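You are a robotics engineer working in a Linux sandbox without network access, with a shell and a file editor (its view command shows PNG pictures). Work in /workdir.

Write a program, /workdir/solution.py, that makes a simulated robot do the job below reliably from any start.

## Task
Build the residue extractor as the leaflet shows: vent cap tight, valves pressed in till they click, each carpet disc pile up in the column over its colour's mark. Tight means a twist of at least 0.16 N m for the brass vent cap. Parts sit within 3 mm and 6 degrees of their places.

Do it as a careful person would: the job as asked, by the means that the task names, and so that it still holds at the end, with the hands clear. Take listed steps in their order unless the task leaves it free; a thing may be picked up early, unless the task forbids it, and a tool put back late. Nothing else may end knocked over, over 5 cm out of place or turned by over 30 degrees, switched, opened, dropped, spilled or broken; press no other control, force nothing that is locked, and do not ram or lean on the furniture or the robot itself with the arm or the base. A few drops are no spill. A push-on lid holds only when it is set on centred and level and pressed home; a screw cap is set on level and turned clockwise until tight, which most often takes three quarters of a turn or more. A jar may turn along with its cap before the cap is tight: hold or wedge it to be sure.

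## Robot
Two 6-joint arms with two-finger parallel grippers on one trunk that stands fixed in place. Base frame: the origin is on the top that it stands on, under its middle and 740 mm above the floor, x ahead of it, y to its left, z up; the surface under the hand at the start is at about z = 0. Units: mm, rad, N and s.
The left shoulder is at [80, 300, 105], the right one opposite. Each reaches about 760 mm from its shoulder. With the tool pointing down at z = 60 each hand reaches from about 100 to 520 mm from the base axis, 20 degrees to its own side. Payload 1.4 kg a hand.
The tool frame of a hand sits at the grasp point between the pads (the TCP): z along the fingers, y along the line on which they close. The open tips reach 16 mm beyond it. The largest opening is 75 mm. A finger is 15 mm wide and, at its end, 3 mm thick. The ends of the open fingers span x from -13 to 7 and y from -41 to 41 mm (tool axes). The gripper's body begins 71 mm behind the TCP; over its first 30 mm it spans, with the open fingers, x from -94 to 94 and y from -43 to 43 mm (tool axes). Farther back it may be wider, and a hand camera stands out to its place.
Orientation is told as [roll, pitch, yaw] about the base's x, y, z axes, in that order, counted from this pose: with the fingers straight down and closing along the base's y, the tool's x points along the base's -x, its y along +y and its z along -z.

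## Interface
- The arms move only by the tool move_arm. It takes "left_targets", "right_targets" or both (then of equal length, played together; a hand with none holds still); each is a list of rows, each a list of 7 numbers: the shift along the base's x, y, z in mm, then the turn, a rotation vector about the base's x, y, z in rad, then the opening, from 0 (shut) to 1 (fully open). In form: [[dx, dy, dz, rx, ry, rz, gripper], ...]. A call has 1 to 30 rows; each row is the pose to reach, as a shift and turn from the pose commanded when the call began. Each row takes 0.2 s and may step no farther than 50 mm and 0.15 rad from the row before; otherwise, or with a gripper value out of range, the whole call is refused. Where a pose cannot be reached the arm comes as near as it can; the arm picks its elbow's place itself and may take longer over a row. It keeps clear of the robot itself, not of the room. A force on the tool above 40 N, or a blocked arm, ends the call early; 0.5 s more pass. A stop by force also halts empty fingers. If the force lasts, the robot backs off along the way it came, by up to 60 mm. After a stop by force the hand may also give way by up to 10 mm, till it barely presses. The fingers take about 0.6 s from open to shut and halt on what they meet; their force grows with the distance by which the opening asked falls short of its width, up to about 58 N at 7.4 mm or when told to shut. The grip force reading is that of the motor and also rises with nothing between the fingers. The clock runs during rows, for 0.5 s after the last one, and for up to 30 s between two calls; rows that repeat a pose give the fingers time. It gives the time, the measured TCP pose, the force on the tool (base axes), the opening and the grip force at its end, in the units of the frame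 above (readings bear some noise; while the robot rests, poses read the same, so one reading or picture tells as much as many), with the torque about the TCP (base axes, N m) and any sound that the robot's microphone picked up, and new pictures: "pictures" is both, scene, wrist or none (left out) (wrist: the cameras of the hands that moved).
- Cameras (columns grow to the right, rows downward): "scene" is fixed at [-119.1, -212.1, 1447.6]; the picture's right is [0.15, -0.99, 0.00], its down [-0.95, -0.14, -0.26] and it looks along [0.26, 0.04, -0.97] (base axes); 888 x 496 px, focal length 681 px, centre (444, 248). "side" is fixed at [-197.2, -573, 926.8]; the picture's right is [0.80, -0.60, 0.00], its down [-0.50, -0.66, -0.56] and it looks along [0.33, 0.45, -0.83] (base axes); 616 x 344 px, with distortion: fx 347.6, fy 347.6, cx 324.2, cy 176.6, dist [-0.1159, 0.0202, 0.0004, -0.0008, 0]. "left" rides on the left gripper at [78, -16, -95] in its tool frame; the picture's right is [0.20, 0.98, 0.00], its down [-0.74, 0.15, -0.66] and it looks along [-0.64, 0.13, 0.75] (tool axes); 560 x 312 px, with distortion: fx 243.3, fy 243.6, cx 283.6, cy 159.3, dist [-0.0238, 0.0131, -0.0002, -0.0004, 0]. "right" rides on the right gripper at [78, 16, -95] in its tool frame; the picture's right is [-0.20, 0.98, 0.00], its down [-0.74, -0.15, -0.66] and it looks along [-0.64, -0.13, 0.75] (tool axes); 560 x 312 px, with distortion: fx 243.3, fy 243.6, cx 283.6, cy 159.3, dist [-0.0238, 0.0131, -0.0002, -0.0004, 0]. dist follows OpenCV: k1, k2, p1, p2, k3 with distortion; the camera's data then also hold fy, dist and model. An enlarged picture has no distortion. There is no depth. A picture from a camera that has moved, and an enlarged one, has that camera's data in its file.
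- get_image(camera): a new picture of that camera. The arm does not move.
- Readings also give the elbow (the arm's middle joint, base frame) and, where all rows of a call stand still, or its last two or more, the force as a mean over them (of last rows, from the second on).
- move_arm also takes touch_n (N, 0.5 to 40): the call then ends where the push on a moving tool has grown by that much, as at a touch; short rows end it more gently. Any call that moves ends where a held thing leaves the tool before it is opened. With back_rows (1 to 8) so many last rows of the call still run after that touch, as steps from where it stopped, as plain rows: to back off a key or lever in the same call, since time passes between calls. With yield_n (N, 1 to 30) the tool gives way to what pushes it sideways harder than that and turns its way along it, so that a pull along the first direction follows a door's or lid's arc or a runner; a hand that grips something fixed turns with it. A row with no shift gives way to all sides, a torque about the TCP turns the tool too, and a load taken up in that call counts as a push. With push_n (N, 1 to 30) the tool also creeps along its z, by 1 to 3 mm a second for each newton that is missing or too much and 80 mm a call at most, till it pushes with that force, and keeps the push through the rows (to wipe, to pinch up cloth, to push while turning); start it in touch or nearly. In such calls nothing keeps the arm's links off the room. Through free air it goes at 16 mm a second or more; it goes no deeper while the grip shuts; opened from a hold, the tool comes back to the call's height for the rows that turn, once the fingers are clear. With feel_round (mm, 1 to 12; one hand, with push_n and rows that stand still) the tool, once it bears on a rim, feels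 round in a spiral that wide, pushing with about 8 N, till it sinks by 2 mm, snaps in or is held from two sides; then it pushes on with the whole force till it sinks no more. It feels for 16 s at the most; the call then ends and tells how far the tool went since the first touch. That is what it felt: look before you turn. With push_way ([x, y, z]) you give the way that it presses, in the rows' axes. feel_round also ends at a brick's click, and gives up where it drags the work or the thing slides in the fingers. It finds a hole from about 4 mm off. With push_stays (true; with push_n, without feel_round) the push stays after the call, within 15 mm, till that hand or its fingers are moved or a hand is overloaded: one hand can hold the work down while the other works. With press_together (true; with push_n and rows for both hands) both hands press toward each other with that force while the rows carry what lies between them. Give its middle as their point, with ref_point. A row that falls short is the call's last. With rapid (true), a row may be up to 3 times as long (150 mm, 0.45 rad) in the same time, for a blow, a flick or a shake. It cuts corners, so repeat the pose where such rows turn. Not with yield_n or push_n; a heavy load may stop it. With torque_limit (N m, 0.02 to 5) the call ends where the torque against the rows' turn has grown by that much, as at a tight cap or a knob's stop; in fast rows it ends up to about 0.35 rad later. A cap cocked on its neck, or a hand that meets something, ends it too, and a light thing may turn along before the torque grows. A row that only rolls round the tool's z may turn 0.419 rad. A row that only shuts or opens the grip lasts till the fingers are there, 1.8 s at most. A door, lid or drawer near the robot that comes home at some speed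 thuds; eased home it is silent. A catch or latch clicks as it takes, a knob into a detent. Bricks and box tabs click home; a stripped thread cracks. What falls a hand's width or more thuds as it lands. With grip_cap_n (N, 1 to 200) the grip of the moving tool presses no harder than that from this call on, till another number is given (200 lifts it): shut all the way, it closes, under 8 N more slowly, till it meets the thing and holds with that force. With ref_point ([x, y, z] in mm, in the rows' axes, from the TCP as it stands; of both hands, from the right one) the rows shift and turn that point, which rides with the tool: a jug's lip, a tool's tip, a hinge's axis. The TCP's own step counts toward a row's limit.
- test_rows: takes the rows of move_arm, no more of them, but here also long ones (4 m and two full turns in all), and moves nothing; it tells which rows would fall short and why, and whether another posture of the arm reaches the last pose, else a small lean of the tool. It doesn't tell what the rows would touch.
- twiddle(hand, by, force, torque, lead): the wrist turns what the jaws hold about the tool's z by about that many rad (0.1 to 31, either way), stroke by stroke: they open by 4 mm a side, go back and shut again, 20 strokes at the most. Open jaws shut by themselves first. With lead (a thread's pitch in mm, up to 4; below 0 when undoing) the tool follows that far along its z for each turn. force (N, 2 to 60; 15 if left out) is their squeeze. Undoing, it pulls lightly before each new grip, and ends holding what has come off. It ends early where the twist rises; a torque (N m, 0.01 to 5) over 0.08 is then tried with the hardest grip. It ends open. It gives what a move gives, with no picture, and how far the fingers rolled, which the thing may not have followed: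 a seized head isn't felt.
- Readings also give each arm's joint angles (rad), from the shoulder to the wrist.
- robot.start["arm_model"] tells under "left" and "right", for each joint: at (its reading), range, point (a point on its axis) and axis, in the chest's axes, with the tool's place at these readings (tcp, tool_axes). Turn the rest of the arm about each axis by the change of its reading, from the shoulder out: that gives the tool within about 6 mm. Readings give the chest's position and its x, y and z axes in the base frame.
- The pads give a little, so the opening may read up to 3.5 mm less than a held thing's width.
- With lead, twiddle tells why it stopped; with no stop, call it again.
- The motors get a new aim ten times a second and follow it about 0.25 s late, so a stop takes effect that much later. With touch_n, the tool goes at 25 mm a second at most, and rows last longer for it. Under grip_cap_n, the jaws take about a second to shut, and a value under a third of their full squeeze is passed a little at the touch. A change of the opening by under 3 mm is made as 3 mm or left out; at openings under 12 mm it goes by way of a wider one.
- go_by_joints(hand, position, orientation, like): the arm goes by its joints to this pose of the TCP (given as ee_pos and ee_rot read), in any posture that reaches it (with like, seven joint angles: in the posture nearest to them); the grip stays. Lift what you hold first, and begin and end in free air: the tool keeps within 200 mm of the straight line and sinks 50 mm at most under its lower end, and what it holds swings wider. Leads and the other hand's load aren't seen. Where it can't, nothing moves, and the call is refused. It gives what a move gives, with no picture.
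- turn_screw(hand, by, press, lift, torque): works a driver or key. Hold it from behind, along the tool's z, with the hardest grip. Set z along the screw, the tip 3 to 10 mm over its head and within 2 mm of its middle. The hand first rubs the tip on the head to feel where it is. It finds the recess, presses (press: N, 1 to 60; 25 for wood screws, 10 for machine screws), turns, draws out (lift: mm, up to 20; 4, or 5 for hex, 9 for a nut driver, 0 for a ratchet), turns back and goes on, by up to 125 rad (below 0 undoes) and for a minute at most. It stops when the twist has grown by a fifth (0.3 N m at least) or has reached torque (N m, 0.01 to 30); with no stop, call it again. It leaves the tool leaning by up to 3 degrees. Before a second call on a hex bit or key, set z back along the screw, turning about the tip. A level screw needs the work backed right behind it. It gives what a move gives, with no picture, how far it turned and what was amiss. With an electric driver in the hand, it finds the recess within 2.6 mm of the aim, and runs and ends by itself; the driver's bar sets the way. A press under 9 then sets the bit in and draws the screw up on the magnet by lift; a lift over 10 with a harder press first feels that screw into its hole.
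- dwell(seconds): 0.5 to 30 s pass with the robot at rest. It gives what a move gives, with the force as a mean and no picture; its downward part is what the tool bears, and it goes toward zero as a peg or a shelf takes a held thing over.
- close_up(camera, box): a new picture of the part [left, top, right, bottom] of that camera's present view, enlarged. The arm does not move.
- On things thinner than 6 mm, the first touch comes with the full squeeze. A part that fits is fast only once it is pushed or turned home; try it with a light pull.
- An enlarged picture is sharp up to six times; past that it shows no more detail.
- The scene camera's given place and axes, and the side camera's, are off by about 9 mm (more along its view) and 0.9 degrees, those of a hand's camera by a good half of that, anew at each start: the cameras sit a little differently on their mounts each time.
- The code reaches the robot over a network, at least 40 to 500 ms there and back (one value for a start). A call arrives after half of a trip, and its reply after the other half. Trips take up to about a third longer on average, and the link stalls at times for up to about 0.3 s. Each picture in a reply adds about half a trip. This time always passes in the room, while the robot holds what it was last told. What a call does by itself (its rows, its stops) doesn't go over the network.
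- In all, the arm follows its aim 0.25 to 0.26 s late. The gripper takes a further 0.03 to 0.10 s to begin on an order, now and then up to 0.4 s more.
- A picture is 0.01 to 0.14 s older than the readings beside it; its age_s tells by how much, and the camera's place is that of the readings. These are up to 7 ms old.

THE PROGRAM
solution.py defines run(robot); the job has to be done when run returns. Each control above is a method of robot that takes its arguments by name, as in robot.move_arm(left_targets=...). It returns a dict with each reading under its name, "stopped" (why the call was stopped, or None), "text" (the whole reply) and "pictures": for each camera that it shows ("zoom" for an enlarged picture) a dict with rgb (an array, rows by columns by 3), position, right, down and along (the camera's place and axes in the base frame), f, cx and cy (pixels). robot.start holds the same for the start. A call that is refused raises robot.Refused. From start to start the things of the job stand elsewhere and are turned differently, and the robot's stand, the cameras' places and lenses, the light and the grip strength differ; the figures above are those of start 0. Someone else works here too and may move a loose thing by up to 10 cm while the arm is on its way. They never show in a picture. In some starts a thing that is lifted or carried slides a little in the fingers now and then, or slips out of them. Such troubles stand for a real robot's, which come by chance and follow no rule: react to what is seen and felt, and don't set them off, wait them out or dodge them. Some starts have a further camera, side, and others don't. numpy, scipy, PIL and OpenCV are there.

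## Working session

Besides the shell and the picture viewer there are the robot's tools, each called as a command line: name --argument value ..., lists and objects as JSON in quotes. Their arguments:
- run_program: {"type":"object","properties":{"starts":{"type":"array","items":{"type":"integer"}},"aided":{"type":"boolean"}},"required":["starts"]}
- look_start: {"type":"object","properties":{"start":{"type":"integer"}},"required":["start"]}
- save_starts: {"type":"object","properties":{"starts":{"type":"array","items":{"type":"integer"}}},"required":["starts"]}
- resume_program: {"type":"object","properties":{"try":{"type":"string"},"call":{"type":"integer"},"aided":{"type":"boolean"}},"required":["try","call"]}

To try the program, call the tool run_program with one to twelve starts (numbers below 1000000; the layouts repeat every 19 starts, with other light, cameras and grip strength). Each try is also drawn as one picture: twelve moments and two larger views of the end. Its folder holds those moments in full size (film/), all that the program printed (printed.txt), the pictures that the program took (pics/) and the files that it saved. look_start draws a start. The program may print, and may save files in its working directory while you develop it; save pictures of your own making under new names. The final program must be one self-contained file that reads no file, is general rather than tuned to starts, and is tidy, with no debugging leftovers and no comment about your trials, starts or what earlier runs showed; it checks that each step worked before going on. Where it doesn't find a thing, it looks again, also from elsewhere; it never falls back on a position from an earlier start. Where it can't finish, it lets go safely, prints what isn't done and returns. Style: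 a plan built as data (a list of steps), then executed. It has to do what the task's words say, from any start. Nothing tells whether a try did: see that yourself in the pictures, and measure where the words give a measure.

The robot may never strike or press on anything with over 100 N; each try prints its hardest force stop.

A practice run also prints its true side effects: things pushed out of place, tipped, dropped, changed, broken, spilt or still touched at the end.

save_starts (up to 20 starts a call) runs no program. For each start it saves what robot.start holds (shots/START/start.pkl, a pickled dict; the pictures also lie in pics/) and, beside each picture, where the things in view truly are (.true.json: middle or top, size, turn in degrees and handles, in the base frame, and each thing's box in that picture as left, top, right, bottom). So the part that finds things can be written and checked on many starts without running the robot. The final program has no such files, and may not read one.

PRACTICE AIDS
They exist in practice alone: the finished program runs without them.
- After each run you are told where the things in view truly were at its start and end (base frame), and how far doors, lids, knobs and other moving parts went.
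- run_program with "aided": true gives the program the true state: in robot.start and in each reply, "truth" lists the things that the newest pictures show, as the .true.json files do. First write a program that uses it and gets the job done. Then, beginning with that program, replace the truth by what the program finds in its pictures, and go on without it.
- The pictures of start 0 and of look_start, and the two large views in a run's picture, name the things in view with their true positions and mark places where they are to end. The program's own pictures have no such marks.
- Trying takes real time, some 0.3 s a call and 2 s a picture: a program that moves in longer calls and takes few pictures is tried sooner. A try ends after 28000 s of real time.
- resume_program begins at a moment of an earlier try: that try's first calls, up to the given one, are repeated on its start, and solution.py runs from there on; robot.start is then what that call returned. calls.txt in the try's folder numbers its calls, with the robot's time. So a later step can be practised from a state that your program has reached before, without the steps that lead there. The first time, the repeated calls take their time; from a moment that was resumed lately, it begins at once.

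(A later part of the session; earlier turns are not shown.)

```bash
cd /workdir/src; wc -l *; cat p5_body.py p7_hand.py
```

```text
   318 p10_scout.py
   311 p11_carry.py
   167 p12_work.py
   369 p13_fit.py
    91 p14_plan.py
   184 p1_geometry.py
   219 p2_shapes.py
   127 p3_parts.py
   390 p4_vision.py
    97 p5_body.py
   142 p6_search.py
   258 p7_hand.py
   128 p8_planner.py
   247 p9_cell.py
  3048 total
# ------------------------------------------------------- the robot's own body

FULL_OPENING = 75.0
FINGER_TIP, FINGER_FRONT = 15.5, 7.0


def finger_back(z):
    return np.interp(z, (-60, -50, -40, -20, 0, FINGER_TIP), (-96, -90, -66, -42, -20, -6))


def finger_thickness(z):
    return np.interp(z, (-60, -42, -12, FINGER_TIP), (27, 20, 7.7, 2.8))


@lru_cache(maxsize=64)
def finger_shape(opening):
    """The fingers as the hand's own camera sees them, in the tool frame."""
    tip, outer, knee = (5.8, 0.1, 14.3), (6.5, 2.8, 14.9), (6.6, 7.7, -13.4)
    heel, waist = (-6.4, 0.1, 14), [(6.6, 1.4, -13.4), (-29.2, 0.7, -13.4), (-29.2, 5, -13.4)]
    root = list(itertools.product((7, -70), (3, 28), (-62,)))
    shape = Shape().box((-98, 12), (-43, 43), (-86, -61))
    for sign in (-1, 1):
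        def placed(*corners):
            return (np.array(corners) + [0, opening / 2, 0]) * [1, sign, 1]
        shape.line(*placed((6.9, 19.7, -43), knee, outer, tip, heel, (-36.3, 0.8, -22)))
        shape.bulk(placed(tip, outer, knee, heel, (-6.4, 2.8, 14), *waist))
        shape.bulk(placed(knee, *waist, *root))
    return shape


@lru_cache(maxsize=64)
def finger_balls(opening):
    balls = []
    for z in (14, 11, 7.5, 3.5, -1, -6, -12, -19, -28, -38, -50):
        radius = finger_thickness(z) / 2
        back, front = finger_back(z) + radius, FINGER_FRONT - radius
        for x in (back, *spaced([back], [front], 2 * radius + 1)[:, 0]):
            balls += [(x, sign * (opening / 2 + radius), z, radius) for sign in (-1, 1)]
    return np.array(balls)


@lru_cache(maxsize=2)
def palm_balls(side):
    rail = [(x, y, -73, 16) for x in (-85, -64, -43, -22, -1) for y in (-31, -10, 10, 31)]
    motor = [(-44, 0, -105, 34), (-44, 0, -135, 34), (-86, 0, -103, 20), (-44, 0, -166, 40)]
    stalk = [(x, -side * x / 5, -121, 14) for x in (-5, 15, 35, 55)]
    return np.array(rail + motor + stalk + [(84, -17 * side, -108, 22)], float)


UPPER_ARM = np.array([(0, 0, 0, 48), (-4, 0, 50, 46)] + [(-4, 0, z, 38) for z in np.linspace(100, 264, 4)])
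FOREARM = np.array([(-60, 0, z, 38) for z in np.linspace(30, 245, 6)])
WRIST_MOTOR = np.array([(x, y, z, 19.0) for x in (-54, -77)
                        for y, z in ((0, 87), (15, 77), (-15, 77), (12, 58), (-12, 58), (0, 44))])


def link_balls(frames):
    """Balls along the upper arm (first six), the forearm and the motor beside the wrist."""
    return np.vstack([carry_balls(pose, balls) for pose, balls in zip(frames[1:], (UPPER_ARM, FOREARM, WRIST_MOTOR))])


def arm_balls(side, joints, opening):
    frames = joint_frames(side, joints)
    hand = np.vstack([palm_balls(side), finger_balls(round(opening))[::3] + [0, 0, 0, 4]])
    return np.vstack([link_balls(frames), carry_balls(frames[-1], hand)])


def lowest_point(balls):
    return float((balls[:, 2] - balls[:, 3]).min())


def ball_gap(one, other):
    apart = norm(one[:, None, :3] - other[:, :3], axis=2)
    return float((apart - one[:, 3:] - other[:, 3]).min())


def ball_solids(balls):
    """Solids that enclose the balls."""
    planes = np.repeat(Shape().box((-1, 1), (-1, 1), (-1, 1)).solids.planes, len(balls), axis=0)
    planes[..., 3] = -np.einsum("nfi,ni->nf", planes[..., :3], balls[:, :3]) - balls[:, 3:]
    return Solids(planes, balls * [1, 1, 1, 1.25], np.ones(len(balls), bool))


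def stand_shape():
    """The trunk, which leans back, and the turrets of the arms."""
    shape = Shape().turned((48, 0), (48, 32), (36, 32), (30, 105))
    for heights in ((100, 250), (250, 400), (400, 550), (550, 750)):
        shape.bulk([(x + 33 - z / 3, y, z) for x in (-22, 22) for y in (-22, 22) for z in heights])
    for side in SIDES.values():
        x, y, _ = arm_root(side)
        shape.turned((38, 0), (38, 50), (50, 60), (50, 145), at=(x, y))
    return shape


STAND = stand_shape().solids
KEEP_OUT = np.array([(60, 300 * side + y, 36.5, 42) for side in SIDES.values() for y in range(-72, 73, 24)]
                    + [(32 * math.cos(angle), 32 * math.sin(angle), 30, 30) for angle in np.arange(0, 6.2, 0.7)]
                    + [(0.38 * (72 - z), 0, z, 35) for z in range(60, 480, 30)])
# ------------------------------------------------------------ driving an arm

WEIGHTS = {"rack": 0.8, "lid": 1.6, "cap": 0.4}


class Trouble(Exception):
    """A step that did not go as it should."""


class Hand:
    """One arm with its gripper and camera.

    The joints stick and trail their aim. So the aim leads each joint by its
    friction band while it moves, and returns to the band's middle at rest.
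    """

    BAND = np.array([0.01, 0.018, 0.02, 0.023, 0.02, 0.016])
    RESPONSE = np.array([0.38, 0.55, 0.55, 0.33, 0.33, 0.38])
    STIFFNESS = np.array([80.0, 80.0, 80.0, 10.0, 10.0, 10.0]) * 1000

    def __init__(self, cell, name):
        self.cell, self.name, self.side = cell, name, SIDES[name]
        start = cell.robot.start
        self.wrist = Wrist(cell.filter, self.side, self.read_joints(start))
        self.camera = Node(cell.filter, camera_pose(start["pictures"][name]),
                           [4.5] * 3 + [0.005] * 3, self.wrist, (0, 0, 0))
        self.lens = View(start["pictures"][name], self.camera)
        self.leads = np.array([-self.BAND, self.BAND])
        self.squeeze = None
        self.load, self.load_width, self.mishaps = None, 0.0, []
        self.read(start)
        self.aim, self.grip = self.wrist.joints, self.opening

    def read_joints(self, reply):
        """Joint angles, from their coarse readings sharpened by the tool's pose."""
        a, b, _, c, d, e, f = reply[self.name + "_joint angles"]
        joints = np.array([-self.side * a, b, c, d, -self.side * (e - np.pi / 2), -self.side * f])
        axes = Rotation.from_euler("xyz", reply[self.name + "_ee_rot"]).as_matrix() @ FINGERS_DOWN
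        told, pose = frame(reply[self.name + "_ee_pos"], axes), tool_pose(self.side, joints)
        weights = np.repeat([0.006, 1.0], 3)
        slopes = joint_twists(self.side, joints, pose[:3, 3]) * weights[:, None]
        miss = twist_between(pose, told, pose[:3, 3]) * weights
        return joints + np.linalg.solve(slopes.T @ slopes + np.eye(6), slopes.T @ miss)

    def read(self, reply):
        self.wrist.read(self.read_joints(reply))
        self.opening = float(reply[self.name + "_opening"])

    @property
    def pose(self):
        return self.wrist.pose

    @property
    def joints(self):
        return self.wrist.angles

    def fingers_at(self, pose):
        return finger_shape(round(max(self.opening, self.load_width), 1)).solids.moved(pose).grown(0.7)

    def solids_at(self, joints):
        frames = joint_frames(self.side, joints)
        balls = np.vstack([link_balls(frames), carry_balls(frames[-1], palm_balls(self.side))])
        return Solids.join([self.fingers_at(frames[-1]), ball_solids(balls)])

    @property
    def load_balls(self):
        return self.load and carry_balls(self.load.local, self.load.shape.balls)

    @property
    def sag(self):
        return self.sag_at(self.joints)

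    def sag_at(self, joints):
        if not self.load:
            return np.zeros(6)
        return self.bias(joints, UP * WEIGHTS.get(self.load.kind, 0.1), carry(self.load.local, self.load.middle))

    @property
    def rest_aim(self):
        return self.wrist.joints + self.leads.mean(0) + self.sag

    def room(self, joints):
        """How far true joint angles, or their readings, are from the nearest stop."""
        return np.minimum(joint_room(joints), joint_room(self.wrist.reading_for(joints)))

    def take_aim(self):
        """Tells the arm to stay where it is, after which its aim is known."""
        self.aim = a, b, c, d, e, f = within_stops(self.rest_aim)
        pose = tool_pose(self.side, self.aim)
        angles = Rotation.from_matrix(pose[:3, :3] @ FINGERS_DOWN).as_euler("xyz")
        posture = np.array([-self.side * a, b, 0, c, d, np.pi / 2 - self.side * e, -self.side * f])
        with suppress(Trouble):
            self.cell.call("go_by_joints", hand=self.name, position=pose[:3, 3].tolist(),
                           orientation=angles.tolist(), like=posture.tolist())

    def send(self, aims, **options):
        """Runs through the joint aims, a row each, split where a row is too long."""
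        aims = within_stops(aims)
        stops, last = [], tool_pose(self.side, self.aim)
        for start, end in zip([self.aim, *aims], aims):
            for count in itertools.count(1):
                part = [start + (end - start) * (i + 1) / count for i in range(count)]
                poses = [tool_pose(self.side, aim) for aim in part]
                steps = np.array([twist_between(a, b, a[:3, 3]) for a, b in zip([last, *poses], poses)])
                if norm(steps[:, :3], axis=1).max() < 48 and norm(steps[:, 3:], axis=1).max() < 0.145:
                    break
            stops, last = stops + list(zip(part, poses)), poses[-1]
        if self.squeeze:
            options["grip_cap_n"] = self.squeeze
        for first in range(0, len(stops), 30):
            batch, origin = stops[first:first + 30], tool_pose(self.side, self.aim)
            rows = [self.row(origin, pose, self.grip) for _, pose in batch]
            reply = self.cell.call("move_arm", **{self.name + "_targets": rows}, **options)
            self.aim = batch[-1][0]
            if reply["stopped"]:
                self.aim = self.wrist.joints
                raise Trouble(f"the {self.name} arm was stopped: {reply['stopped']}")

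    def objection(self, path, opening):
        """How the robot, which keeps clear of itself, takes some joint angles:
        0 if they are free, 0.5 if they leave no play at their end, infinite if it won't follow them."""
        path = [self.wrist.reading_for(joints) for joints in path[-12:]]
        aloft = np.r_[path[0][0], 0.0, 1.3, 1.0, 0.0, path[0][5]]
        lead_in = [*np.linspace(self.aim, aloft, 7)[1:], *np.linspace(aloft, path[0], 7)[1:-1]]
        poses = [tool_pose(self.side, joints) for joints in lead_in + path]
        play = [shifted(poses[-1], (x, y, -3)) for x, y in ((7, 0), (0, 7), (-7, 0), (0, -7))]
        rows = [self.row(tool_pose(self.side, self.aim), pose, opening) for pose in poses + play]
        short = re.search(r"fall short: row ([\d, ]+)", self.cell.call("test_rows", **{self.name + "_targets": rows})["text"])
        rows = [int(row) for row in re.findall(r"\d+", short[1])] if short else []
        return max([0.0] + [math.inf if row <= len(poses) else 0.5 for row in rows if row > len(lead_in)])

    @staticmethod
    def row(origin, pose, opening):
        return [*twist_between(origin, pose, origin[:3, 3]).tolist(), min(1.0, opening / FULL_OPENING)]

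    def bias(self, joints, force, point=(0, 0, 0)):
        """The shift of the aim that makes a point in the tool frame push with a force."""
        place = carry(tool_pose(self.side, joints), point)
        return joint_twists(self.side, joints, place)[:3].T @ force / self.STIFFNESS

    def glide(self, path, hold=3, free=True, force=None, point=(0, 0, 0), relax=True, **options):
        """Follows true joint angles and comes to rest at the last of them."""
        path = [self.wrist.reading_for(joints) for joints in path]
        aims, way, last = [], np.zeros(6), self.wrist.joints
        for joints in path:
            moving = np.abs(joints - last) > 0.0008
            way, last = np.where(moving, np.sign(joints - last), way), np.where(moving, joints, last)
            aims.append(joints + self.leads.mean(0) + way * (self.leads[1] - self.leads[0]) / 2)
        aims += [aims[-1]] * (hold - 1) + [path[-1] + self.leads.mean(0)] * relax
        if force is not None:
            aims = [aim + self.bias(aim, force, point) for aim in aims]
        aims = [aim + self.sag_at(aim) for aim in aims]
        self.send(aims, **options)
        miss = path[-1] - self.wrist.joints
        if free and np.abs(miss).max() > 0.04:
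            self.take_aim()
            self.send([*spaced(self.aim, aims[-2], 0.05), aims[-2], aims[-1]])
            if np.abs(path[-1] - self.wrist.joints).max() > 0.05:
                self.take_aim()
                raise Trouble(f"the {self.name} arm did not get where it was sent")
        elif free and hold >= 3 and np.abs(miss).max() < 0.03:
            self.learn(way, 0.45 * np.clip(miss, -0.012, 0.012))

    def line(self, *targets, step=8.0):
        """Joint angles along straight lines through tool poses."""
        poses = []
        for start, end in zip([self.pose, *targets], targets):
            twists = spaced(np.zeros(6), twist_between(start, end, start[:3, 3]), [step] * 3 + [step / 120] * 3)
            poses += [nudged(start, twist, start[:3, 3]) for twist in twists]
        path = solve_joints(self.side, np.array(poses))
        if joint_room(path).min() < -0.2:
            raise Trouble(f"the {self.name} arm cannot keep to a straight line")
        return [kept_within_stops(self.side, joints, pose) for joints, pose in zip(path, poses)]

    def dip(self, angle):
        """Turns the shoulder alone, and leads it farther as long as it has not come along."""
        start, shoulder = self.joints, np.eye(6)[1]
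        for lead in (0, 0.006, 0.012, 0.018):
            self.glide(spaced(self.joints, start + shoulder * (angle + math.copysign(lead, angle)), 0.008), free=False)
            if (self.joints - start)[1] / angle > 0.7:
                break

    def pulse(self, change):
        """A brief tug that moves stuck joints by a small, bounded amount."""
        way, before = np.sign(change), self.wrist.joints
        tug = np.where(way > 0, self.leads[1], self.leads[0]) + way * 0.003 + change / self.RESPONSE
        self.send([np.where(way != 0, before + self.sag + tug, self.rest_aim), self.rest_aim + change])
        short = (change - (self.wrist.joints - before)) / self.RESPONSE
        self.learn(way, 0.7 * np.clip(short, -0.016, 0.016))

    def learn(self, way, shift):
        """Shifts the edges of the friction bands that the joints just ran on."""
        self.leads += shift * np.array([way < 0, way > 0]) + 0.4 * shift * np.array([way > 0, way < 0])
        middle, half = self.leads.mean(0), (self.leads[1] - self.leads[0]) / 2
        half = np.clip(half, 0.6 * self.BAND, 1.7 * self.BAND)
        self.leads = np.clip(middle, -0.012, 0.012) + np.outer([-1, 1], half)

    def expect(self, joints):
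        """Draws the friction bands toward their usual widths in a new posture."""
        band = self.BAND.copy()
        band[1] = 0.009 + norm((tool_pose(self.side, joints)[:3, 3] - arm_root(self.side))[:2]) / 35000
        self.leads += 0.4 * (np.array([-band, band]) - self.leads)

    def small_step(self, point, twist, scales):
        """The joint change for a small twist about a point. It moves as few joints as
        will put the tool's turn right, since each one that comes unstuck lands a little off."""
        slopes = scales @ joint_twists(self.side, self.joints, point)
        wanted, best = scales @ twist, (math.inf, None)
        for used in map(np.array, itertools.product((0, 1), repeat=6)):
            part = slopes * used
            change = np.linalg.solve(part.T @ part + np.eye(6) * 100, part.T @ wanted)
            cost = np.sum((part @ change - wanted) ** 2) + np.sum((part * (0.0007 + 0.2 * np.abs(change))) ** 2)
            best = min(best, (cost + 100 * change @ change, change), key=lambda item: item[0])
        if np.abs(slopes @ best[1] - wanted)[3:].max() < 0.9:
            return best[1]
        change = np.linalg.solve(slopes.T @ slopes + np.eye(6) * 30, slopes.T @ wanted)
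        return change / max(1.0, np.abs(change).max() / 0.15)

    def steer(self, miss, scales, tries=7):
        """Nudges the arm till the scaled twist that miss() gives is within one, and tells whether it
        came near that. If not, it may have met something, and what it felt is not learnt."""
        leads = self.leads.copy()
        for attempt in range(tries):
            point, twist = miss()
            if np.abs(scales @ twist).max() < 1:
                return True
            if attempt == 4 and np.abs(scales @ twist).max() > 4:
                self.leads = leads.copy()
                self.take_aim()
            change = self.small_step(point, twist, scales)
            if np.abs(change).max() > 0.016:
                self.glide([self.joints + change])
            elif change.any():
                self.pulse(change)
        near = np.abs(scales @ miss()[1]).max() < 3
        self.leads = self.leads if near else leads
        return near

    @contextmanager
    def trying(self, tool):
        """Remembers the tool pose if there is trouble at it."""
        try:
            yield
        except Trouble:
            self.mishaps.append(tool)
            raise

    def wariness(self, tools):
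        """What tool poses cost for being like those at which there was trouble."""
        cost = np.zeros(tools.shape[:-2])
        for mishap in self.mishaps:
            near = norm(tools[..., :3, 3] - mishap[:3, 3], axis=-1) < 25
            cost += near * (0.7 + 2 * np.exp(-(norm(tools[..., :3, :3] - mishap[:3, :3], axis=(-2, -1)) / 0.6) ** 2))
        return cost

    def set_fingers(self, opening, squeeze=None):
        self.grip, self.squeeze = opening, squeeze or self.squeeze
        self.send([self.aim] * 2)
```

```bash
cd /workdir/src; cat p1_geometry.py p8_planner.py
```

```text
"""Builds the residue extractor with two soft-jointed arms.

Every part has a wire-and-solid model. Fitting those models to the edges in
the pictures feeds one Kalman filter, which holds the poses of the parts, of
the cameras and the errors of the joint readings. The job is a list of steps;
for each of them a grasp and a path are searched in that picture of the table,
and the hand camera steers the last millimetres and checks the outcome.
Lengths are in mm, angles in rad, poses are 4 x 4 matrices in the base frame.
"""
import itertools
import math
import re
from contextlib import contextmanager, suppress
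from copy import copy
from dataclasses import dataclass, replace
from functools import cached_property, lru_cache, partial
from types import SimpleNamespace

import cv2
import numpy as np
from scipy.linalg import eigh
from scipy.spatial import ConvexHull
from scipy.spatial.transform import Rotation

norm = np.linalg.norm
UP = np.array([0.0, 0.0, 1.0])


# ---------------------------------------------------------------- geometry

def frame(place=(0, 0, 0), axes=None):
    pose = np.eye(4)
    pose[:3, 3] = place
    if axes is not None:
        pose[:3, :3] = axes
    return pose


def turn(axis, angle):
    """The pose that turns about x, y or z (axis 0, 1 or 2)."""
    pose, i, j = np.eye(4), (axis + 1) % 3, (axis + 2) % 3
    pose[i, i] = pose[j, j] = math.cos(angle)
    pose[j, i] = math.sin(angle)
    pose[i, j] = -pose[j, i]
    return pose


def inverse(pose):
    return frame(-pose[:3, :3].T @ pose[:3, 3], pose[:3, :3].T)


def carry(pose, points):
    return np.asarray(points, float) @ pose[:3, :3].T + pose[:3, 3]


def shifted(pose, offset):
    return frame(offset) @ pose


def unit(vector):
    return np.asarray(vector, float) / (norm(vector) + 1e-12)


def rotation(vector):
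    return cv2.Rodrigues(np.array(vector, float))[0]


def rotation_vector(axes):
    return Rotation.from_matrix(axes).as_rotvec()


def swing(start, end):
    """The smallest rotation that takes one direction to another."""
    axis = np.cross(start, end)
    angle = math.atan2(norm(axis), np.dot(start, end))
    if norm(axis) < 1e-9:
        axis = np.cross(start, [0.6, 0.8, 0.01])
    return rotation(unit(axis) * angle)


def angle_between(a, b):
    return math.atan2(norm(np.cross(a, b)), np.dot(a, b))


def nudged(pose, twist, pivot):
    """The pose turned by twist[3:] about the pivot and shifted by twist[:3]."""
    axes = rotation(twist[3:])
    return frame(pivot + twist[:3] - axes @ pivot, axes) @ pose


def twist_between(start, end, pivot):
    """The twist about the pivot that nudges one pose into the other."""
    move = end @ inverse(start)
    return np.r_[carry(move, pivot) - pivot, rotation_vector(move[:3, :3])]


def cross_matrix(v):
    return np.array([[0, -v[2], v[1]], [v[2], 0, -v[0]], [-v[1], v[0], 0]])


def spaced(start, end, step):
    """Evenly spaced points after start, up to and including end."""
    start, end = np.asarray(start, float), np.asarray(end, float)
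    count = max(1, math.ceil(np.max(np.abs(end - start) / step)))
    return start + (end - start) * np.arange(1, count + 1)[:, None] / count


# -------------------------------------------------------------- kinematics

SIDES = {"left": 1, "right": -1}
FINGERS_DOWN = np.diag([-1.0, 1.0, -1.0])
JOINT_AXES = (2, 1, 1, 1, 0, 2)
LINKS = ((20, 0, 0), (0, 0, 264), (-60, 0, 245), (0, 0, 74), (0, 0, 0), (44, 0, 166.3))
JOINT_LOW = np.array([-2.583, -1.535, 0.035, -1.535, -1.535, -2.059])
JOINT_HIGH = np.array([2.583, 2.059, 3.054, 1.535, 1.535, 2.059])


def arm_root(side):
    return np.array([60.0, 300.0 * side, 105.0])


def joint_frames(side, joints):
    """The frame after each of the six joints, then that of the tool."""
    pose, frames = frame(arm_root(side)), []
    for axis, angle, link in zip(JOINT_AXES, joints, LINKS):
        pose = pose @ turn(axis, angle)
        frames.append(pose)
        pose = pose @ frame(link)
    return frames + [pose]


def tool_pose(side, joints):
    return joint_frames(side, joints)[-1]


def joint_twists(side, joints, point):
    """How a point on the tool shifts and turns with each joint (6 x 6)."""
    frames = np.array(joint_frames(side, joints)[:6])
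    axes = frames[range(6), :3, JOINT_AXES]
    return np.c_[np.cross(axes, point - frames[:, :3, 3]), axes].T


def solve_joints(side, poses):
    """Joint angles for one tool pose or an array of them; NaN out of reach."""
    axes = poses[..., :3, :3]
    wrist = poses[..., :3, 3] - axes @ LINKS[5] - arm_root(side)
    swivel = np.arctan2(wrist[..., 1], wrist[..., 0])
    cos, sin = np.cos(swivel)[..., None], np.sin(swivel)[..., None]
    ahead = cos * axes[..., 0, :] + sin * axes[..., 1, :]
    across = cos * axes[..., 1, :] - sin * axes[..., 0, :]
    pitch = (np.arctan2(ahead[..., 2], axes[..., 2, 2]) + 0.5) % (2 * np.pi) - 0.5
    out = np.hypot(wrist[..., 0], wrist[..., 1]) - LINKS[0][0] - LINKS[3][2] * np.sin(pitch)
    high = wrist[..., 2] - LINKS[3][2] * np.cos(pitch)
    upper, fore = LINKS[1][2], norm(LINKS[2])
    with np.errstate(invalid="ignore"):
        bend = np.arccos((out ** 2 + high ** 2 - upper ** 2 - fore ** 2) / (2 * upper * fore))
    shoulder = np.arctan2(out, high) - np.arctan2(fore * np.sin(bend), upper + fore * np.cos(bend))
    elbow = bend - math.atan2(LINKS[2][0], LINKS[2][2])
    return np.stack([swivel, shoulder, elbow, pitch - shoulder - elbow,
                     -np.arcsin(np.clip(across[..., 2], -1, 1)),
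                     np.arctan2(across[..., 0], across[..., 1])], axis=-1)


def within_stops(joints):
    return np.clip(joints, JOINT_LOW + 0.004, JOINT_HIGH - 0.004)


def kept_within_stops(side, joints, pose):
    """The joint angles for a pose, brought within their stops at the cost of the tool's turn."""
    weights = np.repeat([1.0, 25.0], 3)
    for _ in range(4 if joint_room(joints) < 0.01 else 0):
        joints = within_stops(joints)
        free = np.minimum(joints - JOINT_LOW, JOINT_HIGH - joints) > 0.005
        now = tool_pose(side, joints)
        slopes = joint_twists(side, joints, now[:3, 3]) * weights[:, None] * free
        miss = twist_between(now, pose, now[:3, 3]) * weights
        joints = joints + np.linalg.solve(slopes.T @ slopes + np.eye(6) * 10, slopes.T @ miss)
    return within_stops(joints)


def joint_room(joints):
    """How far the joints are from their nearest stop; negative beyond it."""
    room = np.minimum(joints - JOINT_LOW, JOINT_HIGH - joints).min(axis=-1)
    return np.nan_to_num(room, nan=-1.0)
# ---------------------------------------------------------------- planning

class Room:
    """A convex outline on the table, within which there is known to be no wall."""

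    def __init__(self):
        self.corners, self.walls = np.zeros((0, 2)), None

    def widen(self, places, radius=0.0):
        ways = np.array([(math.cos(angle), math.sin(angle)) for angle in np.arange(16) * np.pi / 8])
        rims = np.asarray(places)[:, None, :2] + np.reshape(radius, (-1, 1, 1)) * ways
        hull = ConvexHull(np.vstack([self.corners, *rims]))
        self.corners, self.walls = hull.points[hull.vertices], hull.equations

    def clearance(self, balls):
        return 25.0 - (balls[:, :2] @ self.walls[:, :2].T + self.walls[:, 2] + balls[:, 3:]).max()


class Space:
    """What one arm has to keep clear of, with the other arm as it stands or in given postures."""

    def __init__(self, cell, hand, without=(), ceiling=0.0, postures=()):
        self.hand, self.side, self.ground, self.room = hand, hand.side, ceiling, cell.room
        self.solids = Solids.join([STAND] + [thing.solids for thing in cell.things
                                             if thing not in without and thing is not hand.load])
        other = cell.other(hand)
        self.other = np.vstack([arm_balls(other.side, joints, other.opening) for joints in postures or [other.joints]])

    def gaps(self, joints, opening, load=None, limit=25.0, floor=True):
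        """How far the arm is from things, the floor, the robot's body, the other arm and the walls.
        A load is given as balls in the tool frame."""
        frames = joint_frames(self.side, joints)
        fingers = carry_balls(frames[-1], finger_balls(round(opening)))
        palm, links = carry_balls(frames[-1], palm_balls(self.side)), link_balls(frames)
        groups = [fingers, palm, links[5:]] + ([] if load is None else [carry_balls(frames[-1], load)])
        things, balls = limit, np.vstack(groups)
        for group in groups:
            things = self.solids.clearance(group, things)
        low = balls if floor else np.vstack([palm, links[5:]])
        hand = np.vstack([fingers[::3] + [0, 0, 0, 6], palm])
        body = 7 + min(ball_gap(hand, np.vstack([KEEP_OUT, links[:6], self.other[:3]])), ball_gap(links[5:], KEEP_OUT))
        other = ball_gap(np.vstack([hand, links[4:]]), self.other[3:]) - 22
        return np.minimum(limit, [things, lowest_point(low) - self.ground, body, other,
                                  self.room.clearance(balls)])

    def clearance(self, joints, opening, load=None, limit=25.0, floor=True):
        return self.gaps(joints, opening, load, limit, floor).min() if joint_room(joints) > 0 else -math.inf

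    def headroom(self, tool, opening, load=None, least=0.0):
        """The height, from the least on, to which the tool should rise straight to be well clear."""
        best, most = least, -math.inf
        for rise in least + np.arange(0, 101, 10):
            joints = solve_joints(self.side, shifted(tool, UP * rise))
            if self.hand.room(joints) < 0.04:
                break
            gaps = self.gaps(joints, opening, load, 12.0)
            if gaps[2:].min() < 0.8 and rise > least or gaps[0] < min(most, 0.8) - 1:
                break
            if gaps[:2].min() > most + 1:
                best, most = rise, gaps[:2].min()
        return best

    def route(self, start, goal, opening, load=None):
        """Joint waypoints from start to goal, well clear of everything, or None."""
        if joint_room(goal) < 0:
            return None
        ends = [(tool_pose(self.side, joints)[:3, 3], self.gaps(joints, opening, load)) for joints in (start, goal)]
        tightest = min(0.0, joint_room(start))

        @lru_cache(maxsize=None)
        def is_clear(a, b, margin):
            for joints in spaced(a, b, (0.03, 0.035, 0.04, 0.06, 0.08, 0.15)):
                place = tool_pose(self.side, joints)[:3, 3]
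                needs = np.min([gaps - 1.5 + 0.15 * norm(place - end) for end, gaps in ends], axis=0)
                if (joint_room(joints) < tightest
                        or (self.gaps(joints, opening, load, margin) < np.minimum(needs, margin)).any()):
                    return False
            return True

        def raised(joints):
            yield joints
            for lift in (0.12, 0.25, 0.45, 0.7):
                yield joints - np.eye(6)[1] * lift
                yield np.clip(joints + lift * np.array([0, -1.2, 0.5, 0.2, 0, 0]), JOINT_LOW + 0.1, JOINT_HIGH - 0.1)

        routes = [[start, a, b, goal] for a in raised(start) for b in raised(goal)]
        routes += [[start, a, np.r_[a[0], FOLDED[1:]], np.r_[b[0], FOLDED[1:]], b, goal]
                   for _, a, b, _ in routes]
        routes.sort(key=lambda way: norm(np.diff(way, axis=0) * [1, 1, 1, 0.6, 0.6, 0.4], axis=1).sum())
        for margin in (24.0, 10.0, 4.0):
            for way in routes:
                legs = [(tuple(a), tuple(b)) for a, b in zip(way, way[1:]) if norm(b - a) > 1e-6]
                if all(is_clear(a, b, margin) for a, b in sorted(legs, key=lambda leg: math.dist(*leg))):
                    return [np.array(b) for _, b in legs]
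        return None


FOLDED = np.array([0.0, -0.55, 2.15, 0.9, 0.0, 0.0])
PARKED, PARTS_HEIGHT = 0.6, 75.0


def posture_cost(hand, joints):
    room = hand.room(joints)
    cost = (8 * np.maximum(0, 0.3 - room) ** 2 + 0.25 * joints[..., 4] ** 2 + 0.06 * joints[..., 5] ** 2
            + 2 * np.maximum(0, 0.9 - joints[..., 2]) ** 2)
    return np.where(room > 0.06, cost, math.inf)


VIEWPOINTS = np.array([
    turn(2, bearing) @ turn(1, math.radians(dip)) @ turn(0, roll) @ frame((-distance, 0, 0))
    @ frame(axes=[[0, 0, 1], [-1, 0, 0], [0, -1, 0]]) @ turn(0, -0.22)
    for bearing in np.arange(0, 6.28, 0.35) for dip in (23, 35, 48, 61, 74, 87)
    for roll in np.arange(0, 6.28, 0.524) for distance in (250, 320, 400, 500)])


def vantages(hand, point):
    """Joint angles from which a hand's camera sees a point past the fingers, its places, and costs."""
    tools = shifted(VIEWPOINTS, point) @ inverse(hand.camera.local)
    joints, sights = solve_joints(hand.side, tools), VIEWPOINTS[:, :3, 3]
    costs = (posture_cost(hand, joints) + hand.wariness(tools) + 0.15 * np.abs(joints - hand.joints).max(1)
             + norm(sights, axis=1) / 400)
    costs[tools[:, 2, 3] < PARTS_HEIGHT + 40] = math.inf
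    return joints, point + sights, np.nan_to_num(costs, nan=math.inf, posinf=math.inf)


def from_above(joints, ways):
    """A preference for vantages that look down steeply."""
    return 4 * np.maximum(0, 0.86 - ways[:, 2])
```

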